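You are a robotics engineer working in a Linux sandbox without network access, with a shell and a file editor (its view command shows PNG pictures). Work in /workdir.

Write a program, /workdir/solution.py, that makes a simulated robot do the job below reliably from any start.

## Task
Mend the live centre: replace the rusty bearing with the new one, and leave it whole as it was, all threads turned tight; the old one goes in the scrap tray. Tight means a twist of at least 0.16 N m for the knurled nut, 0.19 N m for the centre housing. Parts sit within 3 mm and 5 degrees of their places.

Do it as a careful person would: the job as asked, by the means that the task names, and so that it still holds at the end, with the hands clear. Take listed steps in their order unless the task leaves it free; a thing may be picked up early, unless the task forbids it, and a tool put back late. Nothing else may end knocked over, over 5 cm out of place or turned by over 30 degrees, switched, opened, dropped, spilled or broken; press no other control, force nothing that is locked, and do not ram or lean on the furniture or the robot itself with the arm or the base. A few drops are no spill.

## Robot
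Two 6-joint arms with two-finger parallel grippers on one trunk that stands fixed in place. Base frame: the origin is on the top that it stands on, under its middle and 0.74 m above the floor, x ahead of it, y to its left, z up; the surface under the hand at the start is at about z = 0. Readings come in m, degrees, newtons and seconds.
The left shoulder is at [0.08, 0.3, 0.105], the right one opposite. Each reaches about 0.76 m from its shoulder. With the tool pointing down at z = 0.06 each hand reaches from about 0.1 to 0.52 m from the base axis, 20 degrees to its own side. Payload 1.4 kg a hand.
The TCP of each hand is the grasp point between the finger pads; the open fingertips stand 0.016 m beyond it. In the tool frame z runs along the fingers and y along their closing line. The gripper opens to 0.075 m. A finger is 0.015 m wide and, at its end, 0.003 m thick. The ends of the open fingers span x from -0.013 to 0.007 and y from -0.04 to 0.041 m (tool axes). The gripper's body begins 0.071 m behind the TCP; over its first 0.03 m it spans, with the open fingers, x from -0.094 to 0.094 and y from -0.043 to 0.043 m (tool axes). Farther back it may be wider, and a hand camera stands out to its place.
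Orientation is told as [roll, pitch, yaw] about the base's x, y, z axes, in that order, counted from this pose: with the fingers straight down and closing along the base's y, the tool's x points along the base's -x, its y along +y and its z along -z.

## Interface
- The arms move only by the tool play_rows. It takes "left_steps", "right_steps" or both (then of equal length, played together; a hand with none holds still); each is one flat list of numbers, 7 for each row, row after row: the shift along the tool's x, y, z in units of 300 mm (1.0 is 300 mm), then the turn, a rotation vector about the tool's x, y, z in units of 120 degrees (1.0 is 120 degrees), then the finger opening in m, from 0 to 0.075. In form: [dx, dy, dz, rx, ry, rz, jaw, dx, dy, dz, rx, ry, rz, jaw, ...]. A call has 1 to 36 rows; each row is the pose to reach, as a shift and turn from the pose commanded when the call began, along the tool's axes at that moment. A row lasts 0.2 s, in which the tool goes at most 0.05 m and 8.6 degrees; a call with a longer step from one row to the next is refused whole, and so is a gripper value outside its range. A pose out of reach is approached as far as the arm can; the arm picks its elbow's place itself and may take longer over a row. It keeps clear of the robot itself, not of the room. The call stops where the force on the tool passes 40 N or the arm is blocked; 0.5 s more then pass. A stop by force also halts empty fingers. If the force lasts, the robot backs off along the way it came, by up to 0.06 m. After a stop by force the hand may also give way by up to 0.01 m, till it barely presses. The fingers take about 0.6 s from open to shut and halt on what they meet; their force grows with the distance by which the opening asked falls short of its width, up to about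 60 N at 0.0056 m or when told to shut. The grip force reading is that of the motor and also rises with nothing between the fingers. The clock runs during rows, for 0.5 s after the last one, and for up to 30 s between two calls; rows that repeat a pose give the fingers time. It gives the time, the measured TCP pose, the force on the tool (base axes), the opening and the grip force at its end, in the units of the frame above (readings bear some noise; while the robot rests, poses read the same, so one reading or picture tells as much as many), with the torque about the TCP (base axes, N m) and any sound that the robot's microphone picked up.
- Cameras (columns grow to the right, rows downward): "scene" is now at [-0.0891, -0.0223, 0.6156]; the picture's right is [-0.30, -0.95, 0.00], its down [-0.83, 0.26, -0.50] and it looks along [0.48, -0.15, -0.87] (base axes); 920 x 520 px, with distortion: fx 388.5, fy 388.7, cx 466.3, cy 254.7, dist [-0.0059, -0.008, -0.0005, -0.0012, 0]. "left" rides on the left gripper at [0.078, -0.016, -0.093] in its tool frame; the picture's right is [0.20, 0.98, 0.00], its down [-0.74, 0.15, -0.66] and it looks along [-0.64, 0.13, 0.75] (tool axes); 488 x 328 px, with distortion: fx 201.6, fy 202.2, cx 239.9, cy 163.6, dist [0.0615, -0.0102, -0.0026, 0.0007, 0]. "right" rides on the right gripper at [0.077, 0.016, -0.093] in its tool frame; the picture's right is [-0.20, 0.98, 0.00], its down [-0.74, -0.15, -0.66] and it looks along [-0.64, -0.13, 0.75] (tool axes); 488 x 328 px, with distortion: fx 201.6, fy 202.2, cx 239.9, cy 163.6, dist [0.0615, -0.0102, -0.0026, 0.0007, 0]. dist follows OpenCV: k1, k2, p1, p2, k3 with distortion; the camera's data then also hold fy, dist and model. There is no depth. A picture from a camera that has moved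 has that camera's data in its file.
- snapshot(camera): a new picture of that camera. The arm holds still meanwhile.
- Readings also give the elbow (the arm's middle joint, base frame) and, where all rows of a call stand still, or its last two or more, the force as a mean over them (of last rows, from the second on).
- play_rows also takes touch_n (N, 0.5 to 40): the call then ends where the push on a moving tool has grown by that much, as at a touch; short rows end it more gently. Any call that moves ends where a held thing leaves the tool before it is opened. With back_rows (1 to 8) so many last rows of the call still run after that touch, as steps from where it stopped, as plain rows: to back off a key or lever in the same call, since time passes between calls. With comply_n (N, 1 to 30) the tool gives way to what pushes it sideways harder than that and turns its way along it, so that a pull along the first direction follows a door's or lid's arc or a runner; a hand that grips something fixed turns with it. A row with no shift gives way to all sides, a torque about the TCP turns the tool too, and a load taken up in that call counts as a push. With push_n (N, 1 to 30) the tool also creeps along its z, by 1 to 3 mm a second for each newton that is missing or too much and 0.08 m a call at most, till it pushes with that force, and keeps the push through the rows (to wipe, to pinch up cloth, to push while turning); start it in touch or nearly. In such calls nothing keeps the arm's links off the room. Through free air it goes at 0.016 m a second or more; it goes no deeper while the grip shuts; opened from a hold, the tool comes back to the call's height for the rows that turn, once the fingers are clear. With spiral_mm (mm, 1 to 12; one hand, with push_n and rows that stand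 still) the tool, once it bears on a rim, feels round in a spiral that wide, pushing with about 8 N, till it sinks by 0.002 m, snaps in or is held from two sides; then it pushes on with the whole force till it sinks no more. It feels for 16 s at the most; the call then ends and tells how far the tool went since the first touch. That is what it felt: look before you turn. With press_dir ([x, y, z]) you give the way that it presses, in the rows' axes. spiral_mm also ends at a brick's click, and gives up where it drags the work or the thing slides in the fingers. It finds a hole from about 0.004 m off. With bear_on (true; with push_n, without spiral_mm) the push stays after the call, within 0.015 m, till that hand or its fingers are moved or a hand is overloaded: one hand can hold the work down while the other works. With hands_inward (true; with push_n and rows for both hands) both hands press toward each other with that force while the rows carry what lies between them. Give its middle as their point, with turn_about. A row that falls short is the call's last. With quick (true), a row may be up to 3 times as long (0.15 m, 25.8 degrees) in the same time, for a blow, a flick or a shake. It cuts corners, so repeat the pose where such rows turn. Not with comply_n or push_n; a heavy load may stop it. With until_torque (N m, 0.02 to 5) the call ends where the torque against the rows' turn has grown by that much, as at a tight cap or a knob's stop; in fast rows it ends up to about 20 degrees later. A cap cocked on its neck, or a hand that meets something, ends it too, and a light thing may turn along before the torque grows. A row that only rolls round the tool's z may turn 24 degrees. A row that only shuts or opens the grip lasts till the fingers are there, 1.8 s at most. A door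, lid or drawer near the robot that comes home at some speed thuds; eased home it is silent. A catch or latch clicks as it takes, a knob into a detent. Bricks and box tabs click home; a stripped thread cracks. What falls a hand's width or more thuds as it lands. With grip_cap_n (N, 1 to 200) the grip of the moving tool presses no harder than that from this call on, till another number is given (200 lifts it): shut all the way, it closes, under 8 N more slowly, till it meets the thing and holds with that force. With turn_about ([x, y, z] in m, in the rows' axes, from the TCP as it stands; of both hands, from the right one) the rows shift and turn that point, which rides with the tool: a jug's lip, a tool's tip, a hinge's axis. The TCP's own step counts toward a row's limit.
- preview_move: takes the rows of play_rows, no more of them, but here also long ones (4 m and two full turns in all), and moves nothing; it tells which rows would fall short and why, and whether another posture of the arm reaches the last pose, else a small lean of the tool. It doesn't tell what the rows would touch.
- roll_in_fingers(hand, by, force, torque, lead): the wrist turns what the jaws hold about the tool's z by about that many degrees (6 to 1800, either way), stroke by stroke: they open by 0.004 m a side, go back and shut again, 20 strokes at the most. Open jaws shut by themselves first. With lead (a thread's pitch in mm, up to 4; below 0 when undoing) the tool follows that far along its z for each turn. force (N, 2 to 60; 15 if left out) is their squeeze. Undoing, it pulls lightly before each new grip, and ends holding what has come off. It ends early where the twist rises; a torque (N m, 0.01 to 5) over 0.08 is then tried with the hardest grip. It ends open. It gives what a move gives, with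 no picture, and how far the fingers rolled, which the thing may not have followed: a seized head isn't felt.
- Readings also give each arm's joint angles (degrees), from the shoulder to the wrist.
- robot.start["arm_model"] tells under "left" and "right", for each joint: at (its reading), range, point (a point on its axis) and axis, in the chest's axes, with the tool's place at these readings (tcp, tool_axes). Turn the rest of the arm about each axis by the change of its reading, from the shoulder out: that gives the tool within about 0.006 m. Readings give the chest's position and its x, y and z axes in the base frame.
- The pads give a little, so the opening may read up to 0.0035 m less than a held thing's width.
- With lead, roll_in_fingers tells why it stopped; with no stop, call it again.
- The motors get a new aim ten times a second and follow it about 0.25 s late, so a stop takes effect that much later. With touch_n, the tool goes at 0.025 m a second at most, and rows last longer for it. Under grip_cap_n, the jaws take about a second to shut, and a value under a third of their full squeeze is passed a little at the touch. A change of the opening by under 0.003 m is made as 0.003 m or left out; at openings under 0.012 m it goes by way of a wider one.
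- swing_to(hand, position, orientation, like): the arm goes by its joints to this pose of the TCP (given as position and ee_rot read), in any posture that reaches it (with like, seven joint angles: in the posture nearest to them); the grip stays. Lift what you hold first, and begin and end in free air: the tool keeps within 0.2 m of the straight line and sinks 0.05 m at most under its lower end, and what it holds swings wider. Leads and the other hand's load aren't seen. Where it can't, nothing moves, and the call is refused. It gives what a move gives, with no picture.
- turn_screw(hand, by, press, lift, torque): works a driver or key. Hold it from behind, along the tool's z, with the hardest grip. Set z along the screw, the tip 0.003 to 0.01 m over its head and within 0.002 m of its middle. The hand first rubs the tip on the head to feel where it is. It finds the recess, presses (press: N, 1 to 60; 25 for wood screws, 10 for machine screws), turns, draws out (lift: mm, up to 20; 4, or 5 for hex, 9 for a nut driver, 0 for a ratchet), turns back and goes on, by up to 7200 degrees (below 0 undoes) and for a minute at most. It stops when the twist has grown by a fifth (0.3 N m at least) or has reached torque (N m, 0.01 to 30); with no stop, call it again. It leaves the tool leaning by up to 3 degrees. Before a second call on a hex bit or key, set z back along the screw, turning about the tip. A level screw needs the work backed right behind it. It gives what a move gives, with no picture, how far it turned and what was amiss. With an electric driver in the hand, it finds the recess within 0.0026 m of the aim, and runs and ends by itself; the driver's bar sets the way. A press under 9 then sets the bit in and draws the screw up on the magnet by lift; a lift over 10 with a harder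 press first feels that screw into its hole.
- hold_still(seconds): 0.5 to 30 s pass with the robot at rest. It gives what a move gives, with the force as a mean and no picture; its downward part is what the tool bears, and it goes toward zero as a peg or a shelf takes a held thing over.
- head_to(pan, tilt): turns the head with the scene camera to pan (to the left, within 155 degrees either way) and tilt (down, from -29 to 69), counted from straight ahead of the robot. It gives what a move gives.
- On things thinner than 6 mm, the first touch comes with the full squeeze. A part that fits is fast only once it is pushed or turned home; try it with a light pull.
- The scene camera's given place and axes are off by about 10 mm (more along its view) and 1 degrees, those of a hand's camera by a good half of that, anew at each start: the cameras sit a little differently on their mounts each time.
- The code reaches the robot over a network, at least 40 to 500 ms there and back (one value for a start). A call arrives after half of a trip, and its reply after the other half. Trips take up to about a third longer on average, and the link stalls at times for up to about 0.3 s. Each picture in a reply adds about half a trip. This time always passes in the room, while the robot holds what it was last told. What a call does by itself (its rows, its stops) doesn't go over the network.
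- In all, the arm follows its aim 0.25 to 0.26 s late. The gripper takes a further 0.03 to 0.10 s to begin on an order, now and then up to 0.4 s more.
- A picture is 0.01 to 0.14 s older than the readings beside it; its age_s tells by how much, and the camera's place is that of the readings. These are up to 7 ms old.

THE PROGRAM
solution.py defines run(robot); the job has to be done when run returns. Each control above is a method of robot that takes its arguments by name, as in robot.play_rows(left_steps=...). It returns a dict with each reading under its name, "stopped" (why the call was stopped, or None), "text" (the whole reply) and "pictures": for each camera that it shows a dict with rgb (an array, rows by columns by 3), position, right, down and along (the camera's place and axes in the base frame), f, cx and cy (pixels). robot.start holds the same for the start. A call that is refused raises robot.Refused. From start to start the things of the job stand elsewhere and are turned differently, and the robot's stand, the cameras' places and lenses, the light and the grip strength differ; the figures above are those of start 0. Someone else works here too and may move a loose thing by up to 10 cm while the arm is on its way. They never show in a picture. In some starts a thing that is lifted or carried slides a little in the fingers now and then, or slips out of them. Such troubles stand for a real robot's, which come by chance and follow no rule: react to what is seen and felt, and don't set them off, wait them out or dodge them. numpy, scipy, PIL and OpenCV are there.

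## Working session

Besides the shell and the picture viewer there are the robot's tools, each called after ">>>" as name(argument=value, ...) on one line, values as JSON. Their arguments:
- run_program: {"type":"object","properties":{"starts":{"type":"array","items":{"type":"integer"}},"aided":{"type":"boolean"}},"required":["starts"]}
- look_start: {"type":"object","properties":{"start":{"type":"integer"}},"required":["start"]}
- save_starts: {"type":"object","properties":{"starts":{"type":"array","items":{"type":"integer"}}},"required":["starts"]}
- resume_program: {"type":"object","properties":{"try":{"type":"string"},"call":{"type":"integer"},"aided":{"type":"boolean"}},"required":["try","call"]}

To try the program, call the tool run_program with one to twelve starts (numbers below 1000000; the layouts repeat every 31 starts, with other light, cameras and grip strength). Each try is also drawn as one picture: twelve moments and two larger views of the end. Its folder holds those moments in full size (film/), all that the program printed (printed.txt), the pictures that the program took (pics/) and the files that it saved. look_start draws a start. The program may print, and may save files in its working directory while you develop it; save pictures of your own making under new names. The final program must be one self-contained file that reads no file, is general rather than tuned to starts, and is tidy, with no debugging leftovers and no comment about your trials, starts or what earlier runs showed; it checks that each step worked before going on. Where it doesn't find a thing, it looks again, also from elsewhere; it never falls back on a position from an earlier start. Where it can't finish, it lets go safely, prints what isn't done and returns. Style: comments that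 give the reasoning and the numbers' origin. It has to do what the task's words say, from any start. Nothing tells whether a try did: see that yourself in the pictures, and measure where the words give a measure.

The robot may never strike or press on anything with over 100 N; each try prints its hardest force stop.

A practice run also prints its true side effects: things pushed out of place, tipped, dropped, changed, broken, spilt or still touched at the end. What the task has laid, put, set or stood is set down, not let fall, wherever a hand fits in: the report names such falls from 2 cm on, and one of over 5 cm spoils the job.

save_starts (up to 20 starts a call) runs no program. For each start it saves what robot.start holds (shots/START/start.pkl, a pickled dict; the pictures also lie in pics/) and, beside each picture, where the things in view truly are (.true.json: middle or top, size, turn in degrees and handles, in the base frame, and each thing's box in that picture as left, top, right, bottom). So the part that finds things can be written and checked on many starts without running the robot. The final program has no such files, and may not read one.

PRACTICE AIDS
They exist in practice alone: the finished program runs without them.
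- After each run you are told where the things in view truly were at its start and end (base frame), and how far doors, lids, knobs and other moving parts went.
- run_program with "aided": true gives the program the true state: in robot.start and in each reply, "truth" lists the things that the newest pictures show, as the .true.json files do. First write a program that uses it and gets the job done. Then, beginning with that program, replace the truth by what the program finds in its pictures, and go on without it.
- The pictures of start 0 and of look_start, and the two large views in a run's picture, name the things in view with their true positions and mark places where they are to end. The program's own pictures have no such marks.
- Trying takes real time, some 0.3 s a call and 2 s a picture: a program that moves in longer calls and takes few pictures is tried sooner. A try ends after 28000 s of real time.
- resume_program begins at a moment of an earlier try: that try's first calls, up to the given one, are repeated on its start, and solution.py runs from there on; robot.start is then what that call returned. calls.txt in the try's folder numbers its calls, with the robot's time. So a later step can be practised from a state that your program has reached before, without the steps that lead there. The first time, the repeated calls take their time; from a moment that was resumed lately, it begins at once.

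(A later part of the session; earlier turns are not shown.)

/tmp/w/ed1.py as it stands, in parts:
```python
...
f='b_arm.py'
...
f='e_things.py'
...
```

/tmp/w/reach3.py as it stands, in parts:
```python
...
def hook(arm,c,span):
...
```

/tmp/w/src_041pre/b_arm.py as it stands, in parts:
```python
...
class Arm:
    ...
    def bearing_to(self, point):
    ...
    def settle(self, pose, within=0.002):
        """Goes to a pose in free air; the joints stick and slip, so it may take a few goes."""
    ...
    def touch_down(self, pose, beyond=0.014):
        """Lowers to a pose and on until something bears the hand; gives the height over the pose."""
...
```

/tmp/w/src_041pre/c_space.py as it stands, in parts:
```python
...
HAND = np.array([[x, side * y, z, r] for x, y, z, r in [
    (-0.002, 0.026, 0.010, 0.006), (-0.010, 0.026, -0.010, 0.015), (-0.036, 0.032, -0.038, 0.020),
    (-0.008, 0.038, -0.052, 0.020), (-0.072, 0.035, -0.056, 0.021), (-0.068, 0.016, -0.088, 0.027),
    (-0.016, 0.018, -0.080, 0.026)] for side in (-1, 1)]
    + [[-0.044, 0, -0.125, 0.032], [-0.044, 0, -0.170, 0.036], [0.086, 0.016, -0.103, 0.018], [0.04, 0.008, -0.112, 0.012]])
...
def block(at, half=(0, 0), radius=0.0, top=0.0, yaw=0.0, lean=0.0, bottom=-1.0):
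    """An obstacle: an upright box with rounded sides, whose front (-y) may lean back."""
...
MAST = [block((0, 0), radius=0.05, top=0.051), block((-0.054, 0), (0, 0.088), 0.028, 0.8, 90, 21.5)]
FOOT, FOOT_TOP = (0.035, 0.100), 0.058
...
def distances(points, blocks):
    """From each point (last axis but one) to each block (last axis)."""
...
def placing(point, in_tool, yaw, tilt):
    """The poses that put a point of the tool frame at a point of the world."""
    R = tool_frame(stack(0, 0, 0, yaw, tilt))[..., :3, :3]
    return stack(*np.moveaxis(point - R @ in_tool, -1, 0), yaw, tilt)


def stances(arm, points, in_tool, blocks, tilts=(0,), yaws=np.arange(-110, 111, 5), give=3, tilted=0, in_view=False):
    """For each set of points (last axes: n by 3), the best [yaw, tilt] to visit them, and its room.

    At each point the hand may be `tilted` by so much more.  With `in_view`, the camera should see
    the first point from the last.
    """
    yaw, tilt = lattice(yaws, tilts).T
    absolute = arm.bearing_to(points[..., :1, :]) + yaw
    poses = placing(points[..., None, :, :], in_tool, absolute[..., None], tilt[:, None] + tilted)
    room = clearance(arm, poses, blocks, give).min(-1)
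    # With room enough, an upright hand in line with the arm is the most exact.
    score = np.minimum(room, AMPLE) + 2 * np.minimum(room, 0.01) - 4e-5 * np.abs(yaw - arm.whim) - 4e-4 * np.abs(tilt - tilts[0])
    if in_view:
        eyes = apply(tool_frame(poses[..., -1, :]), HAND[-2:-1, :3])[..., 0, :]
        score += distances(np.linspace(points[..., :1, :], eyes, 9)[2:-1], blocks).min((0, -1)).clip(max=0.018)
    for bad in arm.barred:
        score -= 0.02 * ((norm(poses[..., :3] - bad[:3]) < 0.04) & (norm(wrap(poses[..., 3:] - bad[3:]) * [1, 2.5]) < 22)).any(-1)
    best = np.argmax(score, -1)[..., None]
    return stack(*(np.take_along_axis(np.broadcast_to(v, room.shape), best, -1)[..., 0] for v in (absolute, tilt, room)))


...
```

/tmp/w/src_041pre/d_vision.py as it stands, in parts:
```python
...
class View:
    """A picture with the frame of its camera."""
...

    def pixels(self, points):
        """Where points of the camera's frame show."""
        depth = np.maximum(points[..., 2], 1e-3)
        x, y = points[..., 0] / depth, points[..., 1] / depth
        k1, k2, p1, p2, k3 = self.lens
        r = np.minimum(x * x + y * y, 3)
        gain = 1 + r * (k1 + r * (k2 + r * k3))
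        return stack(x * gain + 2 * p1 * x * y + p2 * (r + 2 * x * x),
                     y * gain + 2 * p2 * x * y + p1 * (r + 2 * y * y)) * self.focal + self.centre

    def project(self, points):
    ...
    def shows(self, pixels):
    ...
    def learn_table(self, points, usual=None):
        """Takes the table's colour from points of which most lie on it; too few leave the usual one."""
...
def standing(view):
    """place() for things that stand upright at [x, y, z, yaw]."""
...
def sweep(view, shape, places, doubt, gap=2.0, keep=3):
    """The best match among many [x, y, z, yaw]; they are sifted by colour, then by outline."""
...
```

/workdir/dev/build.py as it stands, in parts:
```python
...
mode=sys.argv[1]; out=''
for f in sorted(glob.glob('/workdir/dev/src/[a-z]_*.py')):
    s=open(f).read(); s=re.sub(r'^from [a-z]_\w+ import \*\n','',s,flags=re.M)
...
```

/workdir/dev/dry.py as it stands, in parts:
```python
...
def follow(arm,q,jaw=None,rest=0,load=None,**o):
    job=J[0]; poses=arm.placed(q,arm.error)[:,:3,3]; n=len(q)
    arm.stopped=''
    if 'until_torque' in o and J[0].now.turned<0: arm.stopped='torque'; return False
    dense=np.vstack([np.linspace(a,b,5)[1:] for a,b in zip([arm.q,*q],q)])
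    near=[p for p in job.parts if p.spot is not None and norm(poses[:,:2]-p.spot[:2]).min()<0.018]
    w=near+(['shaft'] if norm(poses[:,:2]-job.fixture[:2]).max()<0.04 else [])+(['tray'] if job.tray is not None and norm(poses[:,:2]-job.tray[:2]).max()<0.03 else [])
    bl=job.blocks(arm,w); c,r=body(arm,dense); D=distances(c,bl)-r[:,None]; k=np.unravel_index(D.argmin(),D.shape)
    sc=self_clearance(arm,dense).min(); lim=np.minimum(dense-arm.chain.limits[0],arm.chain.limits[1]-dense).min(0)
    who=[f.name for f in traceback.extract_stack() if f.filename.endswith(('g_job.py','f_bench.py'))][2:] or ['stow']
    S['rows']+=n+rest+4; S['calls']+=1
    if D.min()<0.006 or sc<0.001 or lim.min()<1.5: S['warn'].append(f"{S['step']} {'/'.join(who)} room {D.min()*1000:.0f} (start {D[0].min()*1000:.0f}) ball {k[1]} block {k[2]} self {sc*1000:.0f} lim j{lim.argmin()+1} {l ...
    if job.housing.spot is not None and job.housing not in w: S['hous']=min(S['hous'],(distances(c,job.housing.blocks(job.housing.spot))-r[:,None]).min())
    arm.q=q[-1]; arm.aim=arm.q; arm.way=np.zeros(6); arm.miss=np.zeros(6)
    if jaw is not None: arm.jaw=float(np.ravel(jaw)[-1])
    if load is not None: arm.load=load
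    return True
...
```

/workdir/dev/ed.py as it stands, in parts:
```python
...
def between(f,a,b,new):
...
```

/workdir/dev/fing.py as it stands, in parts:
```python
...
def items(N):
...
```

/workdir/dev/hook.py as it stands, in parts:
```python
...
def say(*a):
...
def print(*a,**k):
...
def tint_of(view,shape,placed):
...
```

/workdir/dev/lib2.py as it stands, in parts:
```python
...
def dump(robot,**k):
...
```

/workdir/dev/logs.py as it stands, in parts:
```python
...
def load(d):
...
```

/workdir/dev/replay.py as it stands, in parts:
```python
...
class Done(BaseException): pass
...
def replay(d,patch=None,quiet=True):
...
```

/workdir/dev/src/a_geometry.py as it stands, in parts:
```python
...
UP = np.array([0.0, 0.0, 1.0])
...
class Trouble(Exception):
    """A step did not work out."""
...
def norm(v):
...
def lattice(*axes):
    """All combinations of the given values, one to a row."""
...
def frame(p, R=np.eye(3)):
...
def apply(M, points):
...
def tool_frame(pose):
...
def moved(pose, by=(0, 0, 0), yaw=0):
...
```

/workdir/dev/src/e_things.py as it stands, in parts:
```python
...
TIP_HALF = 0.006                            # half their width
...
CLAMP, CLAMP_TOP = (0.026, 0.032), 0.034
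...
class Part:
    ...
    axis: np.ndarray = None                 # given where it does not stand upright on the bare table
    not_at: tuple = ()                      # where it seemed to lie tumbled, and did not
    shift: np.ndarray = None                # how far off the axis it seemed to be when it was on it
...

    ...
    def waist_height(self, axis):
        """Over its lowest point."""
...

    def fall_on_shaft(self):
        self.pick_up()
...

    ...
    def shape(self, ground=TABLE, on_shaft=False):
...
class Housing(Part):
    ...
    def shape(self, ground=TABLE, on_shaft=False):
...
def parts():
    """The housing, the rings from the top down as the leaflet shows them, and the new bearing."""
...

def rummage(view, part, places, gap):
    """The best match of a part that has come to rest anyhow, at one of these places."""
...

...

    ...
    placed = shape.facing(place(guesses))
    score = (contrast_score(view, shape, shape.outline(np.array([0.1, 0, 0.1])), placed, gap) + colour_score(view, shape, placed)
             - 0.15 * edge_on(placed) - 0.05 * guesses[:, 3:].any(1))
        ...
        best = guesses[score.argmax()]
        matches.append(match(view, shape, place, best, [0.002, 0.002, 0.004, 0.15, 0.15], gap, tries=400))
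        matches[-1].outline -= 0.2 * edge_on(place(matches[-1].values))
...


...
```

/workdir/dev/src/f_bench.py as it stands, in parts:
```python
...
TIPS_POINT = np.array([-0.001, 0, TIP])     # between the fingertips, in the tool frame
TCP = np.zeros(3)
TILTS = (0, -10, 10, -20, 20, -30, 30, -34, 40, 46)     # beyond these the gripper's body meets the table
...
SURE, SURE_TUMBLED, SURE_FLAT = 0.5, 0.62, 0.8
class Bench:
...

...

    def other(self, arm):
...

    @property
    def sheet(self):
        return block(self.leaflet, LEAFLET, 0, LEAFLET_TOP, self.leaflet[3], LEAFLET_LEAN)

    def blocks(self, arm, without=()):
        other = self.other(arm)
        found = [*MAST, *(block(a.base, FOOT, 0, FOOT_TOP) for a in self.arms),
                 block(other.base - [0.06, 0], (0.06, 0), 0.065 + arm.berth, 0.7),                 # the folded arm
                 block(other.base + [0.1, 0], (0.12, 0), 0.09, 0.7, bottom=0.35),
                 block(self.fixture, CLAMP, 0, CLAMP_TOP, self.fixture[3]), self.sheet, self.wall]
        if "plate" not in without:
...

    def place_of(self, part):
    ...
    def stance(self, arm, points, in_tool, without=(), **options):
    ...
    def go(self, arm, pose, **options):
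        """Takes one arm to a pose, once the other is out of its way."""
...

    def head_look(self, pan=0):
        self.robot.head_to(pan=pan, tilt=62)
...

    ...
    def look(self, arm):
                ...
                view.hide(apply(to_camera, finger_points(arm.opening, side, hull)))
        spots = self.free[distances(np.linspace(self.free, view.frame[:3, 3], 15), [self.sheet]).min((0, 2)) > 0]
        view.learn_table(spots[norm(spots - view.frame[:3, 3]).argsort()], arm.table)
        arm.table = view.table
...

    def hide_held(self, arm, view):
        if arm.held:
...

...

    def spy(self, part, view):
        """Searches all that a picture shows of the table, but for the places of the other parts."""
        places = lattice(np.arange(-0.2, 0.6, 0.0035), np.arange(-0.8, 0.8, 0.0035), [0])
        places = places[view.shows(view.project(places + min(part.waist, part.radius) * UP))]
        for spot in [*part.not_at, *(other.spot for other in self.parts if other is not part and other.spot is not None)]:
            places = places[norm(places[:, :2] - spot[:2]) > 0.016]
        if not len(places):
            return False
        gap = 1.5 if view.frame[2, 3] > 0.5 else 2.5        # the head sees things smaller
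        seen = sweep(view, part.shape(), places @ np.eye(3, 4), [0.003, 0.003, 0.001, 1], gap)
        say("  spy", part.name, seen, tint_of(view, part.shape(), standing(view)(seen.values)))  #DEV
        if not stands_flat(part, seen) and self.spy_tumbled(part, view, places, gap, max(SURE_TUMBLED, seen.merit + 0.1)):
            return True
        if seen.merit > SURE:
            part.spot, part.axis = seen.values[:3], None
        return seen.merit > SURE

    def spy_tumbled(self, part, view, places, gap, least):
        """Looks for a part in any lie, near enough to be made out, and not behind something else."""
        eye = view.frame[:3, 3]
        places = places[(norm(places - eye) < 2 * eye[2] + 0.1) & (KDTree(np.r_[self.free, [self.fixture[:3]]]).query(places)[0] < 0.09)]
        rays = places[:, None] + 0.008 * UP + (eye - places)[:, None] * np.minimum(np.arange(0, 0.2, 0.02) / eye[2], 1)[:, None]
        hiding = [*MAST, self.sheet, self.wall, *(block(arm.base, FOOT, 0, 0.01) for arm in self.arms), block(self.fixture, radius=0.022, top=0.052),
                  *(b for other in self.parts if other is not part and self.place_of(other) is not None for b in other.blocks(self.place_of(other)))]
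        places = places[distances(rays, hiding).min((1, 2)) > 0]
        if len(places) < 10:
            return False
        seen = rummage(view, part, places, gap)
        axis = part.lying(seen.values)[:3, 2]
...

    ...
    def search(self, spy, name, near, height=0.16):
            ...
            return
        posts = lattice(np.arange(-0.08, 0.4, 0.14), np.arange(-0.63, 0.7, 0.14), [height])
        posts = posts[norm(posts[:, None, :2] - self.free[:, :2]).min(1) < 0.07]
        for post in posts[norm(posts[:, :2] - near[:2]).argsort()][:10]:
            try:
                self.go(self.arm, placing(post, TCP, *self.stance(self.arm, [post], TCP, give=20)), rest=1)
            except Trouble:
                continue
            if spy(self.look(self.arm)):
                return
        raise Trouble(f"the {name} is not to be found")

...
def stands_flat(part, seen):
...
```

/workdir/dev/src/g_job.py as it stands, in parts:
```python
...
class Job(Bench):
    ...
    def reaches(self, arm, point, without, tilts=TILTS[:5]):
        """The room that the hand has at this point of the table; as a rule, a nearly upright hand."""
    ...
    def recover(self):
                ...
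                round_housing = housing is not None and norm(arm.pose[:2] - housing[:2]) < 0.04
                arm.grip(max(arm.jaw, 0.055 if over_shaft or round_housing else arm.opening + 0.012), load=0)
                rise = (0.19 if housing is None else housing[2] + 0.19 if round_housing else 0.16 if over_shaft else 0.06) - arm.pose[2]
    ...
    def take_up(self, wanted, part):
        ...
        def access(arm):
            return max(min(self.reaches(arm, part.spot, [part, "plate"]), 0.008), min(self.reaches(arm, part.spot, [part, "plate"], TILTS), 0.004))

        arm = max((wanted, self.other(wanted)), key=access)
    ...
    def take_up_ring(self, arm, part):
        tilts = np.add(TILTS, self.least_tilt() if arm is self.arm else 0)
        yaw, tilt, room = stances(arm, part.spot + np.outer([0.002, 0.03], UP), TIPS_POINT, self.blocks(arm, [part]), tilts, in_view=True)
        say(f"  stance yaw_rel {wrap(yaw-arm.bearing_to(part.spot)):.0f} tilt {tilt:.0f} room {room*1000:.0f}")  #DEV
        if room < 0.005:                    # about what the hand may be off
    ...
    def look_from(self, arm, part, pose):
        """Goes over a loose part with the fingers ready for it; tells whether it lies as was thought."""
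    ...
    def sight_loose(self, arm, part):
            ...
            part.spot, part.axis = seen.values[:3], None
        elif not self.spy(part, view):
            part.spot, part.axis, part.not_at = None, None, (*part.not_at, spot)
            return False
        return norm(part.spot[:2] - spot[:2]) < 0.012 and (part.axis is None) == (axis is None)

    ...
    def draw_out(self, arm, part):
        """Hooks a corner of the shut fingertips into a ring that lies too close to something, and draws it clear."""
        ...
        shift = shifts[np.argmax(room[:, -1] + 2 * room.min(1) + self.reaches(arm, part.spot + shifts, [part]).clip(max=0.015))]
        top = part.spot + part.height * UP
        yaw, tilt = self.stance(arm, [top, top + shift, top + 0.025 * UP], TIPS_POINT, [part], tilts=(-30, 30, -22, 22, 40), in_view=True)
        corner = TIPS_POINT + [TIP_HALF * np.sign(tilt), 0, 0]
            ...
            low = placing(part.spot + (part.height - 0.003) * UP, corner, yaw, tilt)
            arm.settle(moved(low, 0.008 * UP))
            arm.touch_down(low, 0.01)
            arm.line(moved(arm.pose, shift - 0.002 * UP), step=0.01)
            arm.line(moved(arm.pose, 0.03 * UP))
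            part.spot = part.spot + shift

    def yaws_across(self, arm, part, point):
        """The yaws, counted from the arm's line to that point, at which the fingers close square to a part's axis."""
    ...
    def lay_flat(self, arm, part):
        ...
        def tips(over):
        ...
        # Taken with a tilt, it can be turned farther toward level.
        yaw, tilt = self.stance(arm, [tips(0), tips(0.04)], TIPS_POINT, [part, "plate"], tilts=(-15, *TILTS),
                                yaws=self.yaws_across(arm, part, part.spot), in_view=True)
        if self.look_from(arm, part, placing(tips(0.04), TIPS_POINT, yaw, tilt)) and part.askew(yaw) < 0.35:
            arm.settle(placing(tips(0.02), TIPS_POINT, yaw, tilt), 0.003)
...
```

```bash
cd /workdir; cat > /tmp/w/grab.py <<'EOF'
"""grab.py run_dir n1 n2 ... : pickles the views (and job state) of these snapshots"""
import sys,pickle,copy; sys.path.insert(0,'/workdir/dev'); from replay import *
d=sys.argv[1]; want=set(map(int,sys.argv[2:])); out={}
def patch(ns):
    for name in ('look','head_look'):
        def wrap(f):
            def g(self,*a,**k):
                v=f(self,*a,**k); n=ns['_LAST']['n']
                if n in want:
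                    out[n]=dict(view={k:copy.deepcopy(x) for k,x in v.__dict__.items() if k!='drawn'},job={k:getattr(self,k) for k in('fixture','tray','leaflet','free','wall')},parts=[dict(p.__dict__) for p in self.parts],truth=ns['_LAST']['truth'])
                    if len(out)==len(want): raise Done()
                return v
            return g
        setattr(ns['Bench'],name,wrap(getattr(ns['Bench'],name)))
replay(d,patch); pickle.dump(out,open('/tmp/w/grab_'+d.rstrip('/').split('/')[-1]+'.pkl','wb')); print(list(out))
EOF
python3 /tmp/w/grab.py runs/041_start81 293 295 & python3 /tmp/w/grab.py runs/041_start61 378; wait
python3 - <<'EOF'
import sys; sys.path.insert(0,'/workdir/dev'); from ed import *
F='f_bench.py'; G='g_job.py'; E='e_things.py'; C='c_space.py'
sub(C,'''np.moveaxis(point - R @ in_tool, -1, 0)''','''np.moveaxis(point - (R @ in_tool[..., None])[..., 0], -1, 0)''')
sub(C,'''give=3, tilted=0, in_view=False):''','''give=3, tilted=0, face=None):''')
sub(C,'''With `in_view`, the camera should see
    the first point from the last.''','''Given the normal of a `face` at the
    first point, the camera should have a good view of it from the last.''')
sub(C,'''    if in_view:
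        eyes = apply(tool_frame(poses[..., -1, :]), HAND[-2:-1, :3])[..., 0, :]
        score += distances(np.linspace(points[..., :1, :], eyes, 9)[2:-1], blocks).min((0, -1)).clip(max=0.018)
''','''    if face is not None:
        rays = apply(tool_frame(poses[:, -1]), HAND[-2:-1, :3])[:, 0] - points[0]
        score += distances(points[0] + rays * np.linspace(0.25, 0.9, 6)[:, None, None], blocks).min((0, -1)).clip(max=0.018)
        score += 0.04 * np.abs(rays @ face / norm(rays)).clip(max=0.65)
''')
sub(F,'''        spots = self.free[distances(np.linspace(self.free, view.frame[:3, 3], 15), [self.sheet]).min((0, 2)) > 0]
''','''        spots = self.free[self.in_sight(view, self.free, [block(a.base, FOOT, 0, 0.14) for a in self.arms])]
''')
sub(F,'''    def hide_held(self, arm, view):''','''    def in_sight(self, view, places, others):
        """Which places of the table are not behind the mast, the leaflet, the clamp or these other blocks."""
        rays = np.linspace(places + 0.008 * UP, view.frame[:3, 3], 20)[:-4]
        return distances(rays, [*MAST, self.sheet, self.clamp, *others]).min((0, 2)) > 0

    def hide_held(self, arm, view):''')
sub(F,'''    def blocks(self, arm, without=()):''','''    @property
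    def clamp(self):
        return block(self.fixture, CLAMP, 0, CLAMP_TOP, self.fixture[3])

    def blocks(self, arm, without=()):''')
sub(F,'''bottom=0.35),
                 block(self.fixture, CLAMP, 0, CLAMP_TOP, self.fixture[3]), self.sheet, self.wall]''','''bottom=0.35), self.clamp, self.sheet, self.wall]''')
between(F,'''    def spy(self, part, view):''','''        seen = rummage(view, part, places, gap)''','''    def spy(self, part, view):
        """Searches all that a picture shows of the table, but for the other parts' places and false alarms."""
        places = lattice(np.arange(-0.2, 0.6, 0.0035), np.arange(-0.8, 0.8, 0.0035), [0])
        places = places[view.shows(view.project(places + min(part.waist, part.radius) * UP))]
        alarms = [spot for spot in part.not_at if (norm(np.subtract(part.not_at, spot)) < 0.02).sum() > 1]      # once may be chance
        for spot in alarms + [other.spot for other in self.parts if other is not part and other.spot is not None]:
            places = places[norm(places[:, :2] - spot[:2]) > 0.016]
        if not len(places):
            return False
        seen = sweep(view, part.shape(), places @ np.eye(3, 4), [0.003, 0.003, 0.001, 1], view.gap)
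        say("  spy", part.name, seen, tint_of(view, part.shape(), standing(view)(seen.values)))  #DEV
        if not stands_flat(part, seen) and self.spy_tumbled(part, view, places, max(SURE_TUMBLED, seen.merit + 0.1)):
            return True
        if seen.merit > SURE:
            part.spot, part.axis = seen.values[:3], None
        return seen.merit > SURE

    def spy_tumbled(self, part, view, places, least):
        """Looks for a part in any lie, at those places that are on the table and near enough to make it out."""
        eye = view.frame[:3, 3]
        places = places[(norm(places - eye) < 2 * eye[2] + 0.1) & (KDTree(np.r_[self.free, [self.fixture[:3]]]).query(places)[0] < 0.09)]
        others = [b for other in self.parts if other is not part and self.place_of(other) is not None for b in other.blocks(self.place_of(other))]
        places = places[self.in_sight(view, places, [self.wall, *others, *(block(arm.base, FOOT, 0, 0.01) for arm in self.arms)])]
        if len(places) < 10:
            return False
''')
sub(F,'''rummage(view, part, places, gap)''','''rummage(view, part, places)''')
sub(E,'''def rummage(view, part, places, gap):''','''def rummage(view, part, places):''')
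sub(E,'''placed, gap) + colour_score''','''placed, view.gap) + colour_score''')
sub(E,'''0.15, 0.15], gap, tries=400)''','''0.15, 0.15], view.gap, tries=400)''')
sub('d_vision.py','''    def pixels(self, points):''','''    @property
    def gap(self):
        """How many pixels beside a ring's edge its colours are taken; from the head's height it shows smaller."""
        return 1.5 if self.frame[2, 3] > 0.5 else 2.5

    def pixels(self, points):''')
between(F,'''        posts = lattice(np.arange(-0.08''','''        raise Trouble(f"the {name} is not to be found")''','''        posts = lattice(np.arange(-0.08, 0.4, 0.14), np.arange(-0.63, 0.7, 0.14), [height])
        posts = posts[norm(posts[:, None, :2] - self.free[:, :2]).min(1) < 0.07]
        posts = np.c_[posts, stances(self.arm, posts[:, None], TCP, self.blocks(self.arm), give=40)]
        posts = posts[posts[:, 5] > 0.015]
        for post in posts[norm(posts[:, :2] - near[:2]).argsort()][:10]:
            with suppress(Trouble):
                self.go(self.arm, post[:5], rest=1)
                if spy(self.look(self.arm)):
                    return
''')
sub(G,'''0.055 if over_shaft or round_housing else arm.opening + 0.012), load=0)''','''0.055 if over_shaft or round_housing else 0 if arm.jaw else min(arm.opening + 0.012, 0.075)), load=0)''')
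sub(G,'''            return max(min(self.reaches(arm, part.spot, [part, "plate"]), 0.008), min(self.reaches(arm, part.spot, [part, "plate"], TILTS), 0.004))
''','''            upright, anyhow = (self.reaches(arm, part.spot, [part, "plate"], tilts) - 0.006 * (arm is not wanted) for tilts in (TILTS[:5], TILTS))
            return max(min(upright, 0.008), min(anyhow, 0.004))
''')
sub(G,'''tilts, in_view=True)
        say(''','''tilts, face=UP)
        say(''')
sub(G,'''        elif not self.spy(part, view):
            part.spot, part.axis, part.not_at = None, None, (*part.not_at, spot)
            return False
''','''        elif not (axis is not None and self.spy_tumbled(part, view, spot + lattice(*[np.linspace(-0.015, 0.015, 11)] * 2, [-spot[2]]), SURE)
                  or self.spy(part, view)):
            part.lose()
            return False
''')
sub(E,'''    def fall_on_shaft(self):''','''    def lose(self):
        self.spot, self.axis, self.not_at = None, None, (*self.not_at, self.spot)

    def fall_on_shaft(self):''')
sub(E,'''# where it seemed to lie tumbled, and did not''','''# where it seemed to be, and could not be had''')
between(G,'''        top = part.spot + part.height * UP
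''','''            arm.settle(moved(low, 0.008 * UP))
            arm.touch_down(low, 0.01)''','''        lean = UP if part.axis is None else part.axis
        bore = (part.waist_height(lean) + part.waist - 0.003) * UP
        # The camera sees past the shut fingers when they are drawn back along their length.
        hooks = [TIPS_POINT + [[side * TIP_HALF, 0, 0]] * 2 + [[side * TIP_HALF + 0.004, 0, 0.03]] ... 
''') if 0 else None
between(G,'''        top = part.spot + part.height * UP
''','''            arm.settle(moved(low, 0.008 * UP))
            arm.touch_down(low, 0.01)''','''        face = UP if part.axis is None else part.axis
        bore = (part.waist_height(face) + part.waist - 0.003) * UP
        # The lower corner is the hook.  The camera sees past it when the fingers are drawn back along their length.
        hooks = [TIPS_POINT + [side * TIP_HALF, 0, 0] + np.outer([0, 0, 1], [0.004, 0, 0.032]) for side in (-1, 1)]
        (yaw, tilt, room), hook = max(((stances(arm, part.spot + bore + np.outer([0, 1, 0], shift), hook, self.blocks(arm, [part]),
                                                side * np.array([30, 22, 38]), face=face), hook) for side, hook in zip((-1, 1), hooks)), key=lambda way: way[0][2])
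        say(f"  hook yaw_rel {wrap(yaw-arm.bearing_to(part.spot)):.0f} tilt {tilt:.0f} room {room*1000:.0f}")  #DEV
        if room < -arm.berth:
            part.lose()
            raise Trouble("the hand has no room to get at it")
        if self.look_from(arm, part, placing(part.spot + bore, hook[2], yaw, tilt)):
            low = placing(part.spot + bore, hook[0], yaw, tilt)
''')
sub(G,'''            part.spot = part.spot + shift
''','''            part.spot, part.axis = (part.spot + shift) * [1, 1, 0], None
''')
between(G,'''        yaw, tilt = self.stance(arm, [tips(0), tips(0.04)]''','''        if self.look_from(arm, part, placing(tips(0.04)''','''        yaw, tilt, room = stances(arm, np.array([tips(0), tips(0.04)]), TIPS_POINT, self.blocks(arm, [part, "plate"]), (-15, *TILTS),
                                  self.yaws_across(arm, part, part.spot), face=part.axis)
        say(f"  lay flat yaw_rel {wrap(yaw-arm.bearing_to(part.spot)):.0f} tilt {tilt:.0f} room {room*1000:.0f}")  #DEV
        if room < 0.002:
            return self.draw_out(arm, part)
''')
EOF
python3 dev/build.py dev
cat > /tmp/w/g1.py <<'EOF'
import sys,pickle,builtins,time; sys.path[:0]=['/workdir/dev','/workdir/dev/src']
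builtins.say=print; builtins.tint_of=lambda *a:''
from g_job import *; import viz
np.set_printoptions(precision=3,suppress=True,linewidth=200)
def state(run,n):
    x=pickle.load(open(f'/tmp/w/grab_{run}.pkl','rb'))[n]
    class R: start=pickle.load(open('/workdir/shots/4/start.pkl','rb'))
    J=Job(R); J.__dict__.update(x['job'])
    for p,d in zip(J.parts,x['parts']): p.__dict__.update(d)
    v=View.__new__(View); v.__dict__.update(x['view']); return J,v
if __name__=='__main__':
    J,v=state('041_start81',295); p=J.parts[5]; print(p.spot,p.axis); spot=p.spot
    for _ in range(3): print(J.spy_tumbled(p,v,spot + lattice(*[np.linspace(-0.015, 0.015, 11)] * 2, [-spot[2]]), SURE),p.spot,p.axis)
    print(J.spy(p,v))
    J,v=state('041_start61',378); print(v.table); t=time.time()
    spots=J.free[J.in_sight(v,J.free,[block(a.base, FOOT, 0, 0.14) for a in J.arms])]; print(time.time()-t,len(J.free),len(spots), v.shows(v.project(spots)).sum())
    v.learn_table(spots[norm(spots - v.frame[:3, 3]).argsort()], np.zeros(3)); print(v.table)
EOF
python3 /tmp/w/g1.py
```

```text
[293, 295]
[378]
2145 lines
[ 0.135 -0.085  0.   ] [ 0.505 -0.335  0.795]
  rummage thrust race [0.60: o0.60 c0.68 t0.82] [0.1448, -0.0946, -0.0004, 0.7612, 0.9754] lean 71
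True [ 0.145 -0.095  0.   ] [ 0.745 -0.581  0.327]
  rummage thrust race [0.55: o0.55 c0.68 t0.82] [0.1446, -0.0946, -0.0001, 0.7592, 0.9809] lean 71
True [ 0.145 -0.095  0.   ] [ 0.748 -0.579  0.324]
  rummage thrust race [0.62: o0.62 c0.68 t0.82] [0.1447, -0.0947, -0.0003, 0.7562, 0.9811] lean 71
True [ 0.145 -0.095  0.   ] [ 0.749 -0.577  0.326]
  spy thrust race [0.16: o0.16 c0.31 t0.96] [0.0448, -0.204, -0.0002, 0.0] 
  rummage thrust race [0.59: o0.59 c0.70 t0.93] [0.2077, -0.1896, 0.0026, -0.6689, -0.7764] lean 59
False
[ 4.357  0.008 -0.01 ]
0.0016927719116210938 583 439 12
[0. 0. 0.]
```

```bash
cd /workdir; ls; ls dev dev/src; wc -l dev/src/*.py; ls runs | tail -20
```

```text
dev
pics
runs
shots
solution.py
start0
dev:
__pycache__
aims.py
arm3.py
build.py
dry.py
dset.py
e1.py
e10.py
e2.py
e3.py
e4.py
e5.py
e6.py
e7.py
e8.py
e9.py
ed.py
fing.py
fit_body.py
fit_body2.py
fit_err.py
fixcal.py
hook.py
inject.py
kin.py
kin2.py
lib0.py
lib1.py
lib2.py
logs.py
m1.py
mkset.py
mont.py
replay.py
src
vis0.py
vis1.py
viz.py
x1.py
x10.py
x11.py
x12.py
x2.py
x3.py
x4.py
x5.py
x6.py
x7.py
x8.py
x9.py

dev/src:
a_geometry.py
b_arm.py
c_space.py
d_vision.py
e_things.py
f_bench.py
g_job.py
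   156 dev/src/a_geometry.py
   239 dev/src/b_arm.py
   159 dev/src/c_space.py
   247 dev/src/d_vision.py
   244 dev/src/e_things.py
   414 dev/src/f_bench.py
   626 dev/src/g_job.py
  2085 total
037_start92
037_start97
037_start99
038_start4
039_start4
039_start9
040_start1
040_start10
040_start12
040_start13
040_start16
040_start2
040_start5
040_start7
041_start35
041_start61
041_start66
041_start69
041_start77
041_start81
```

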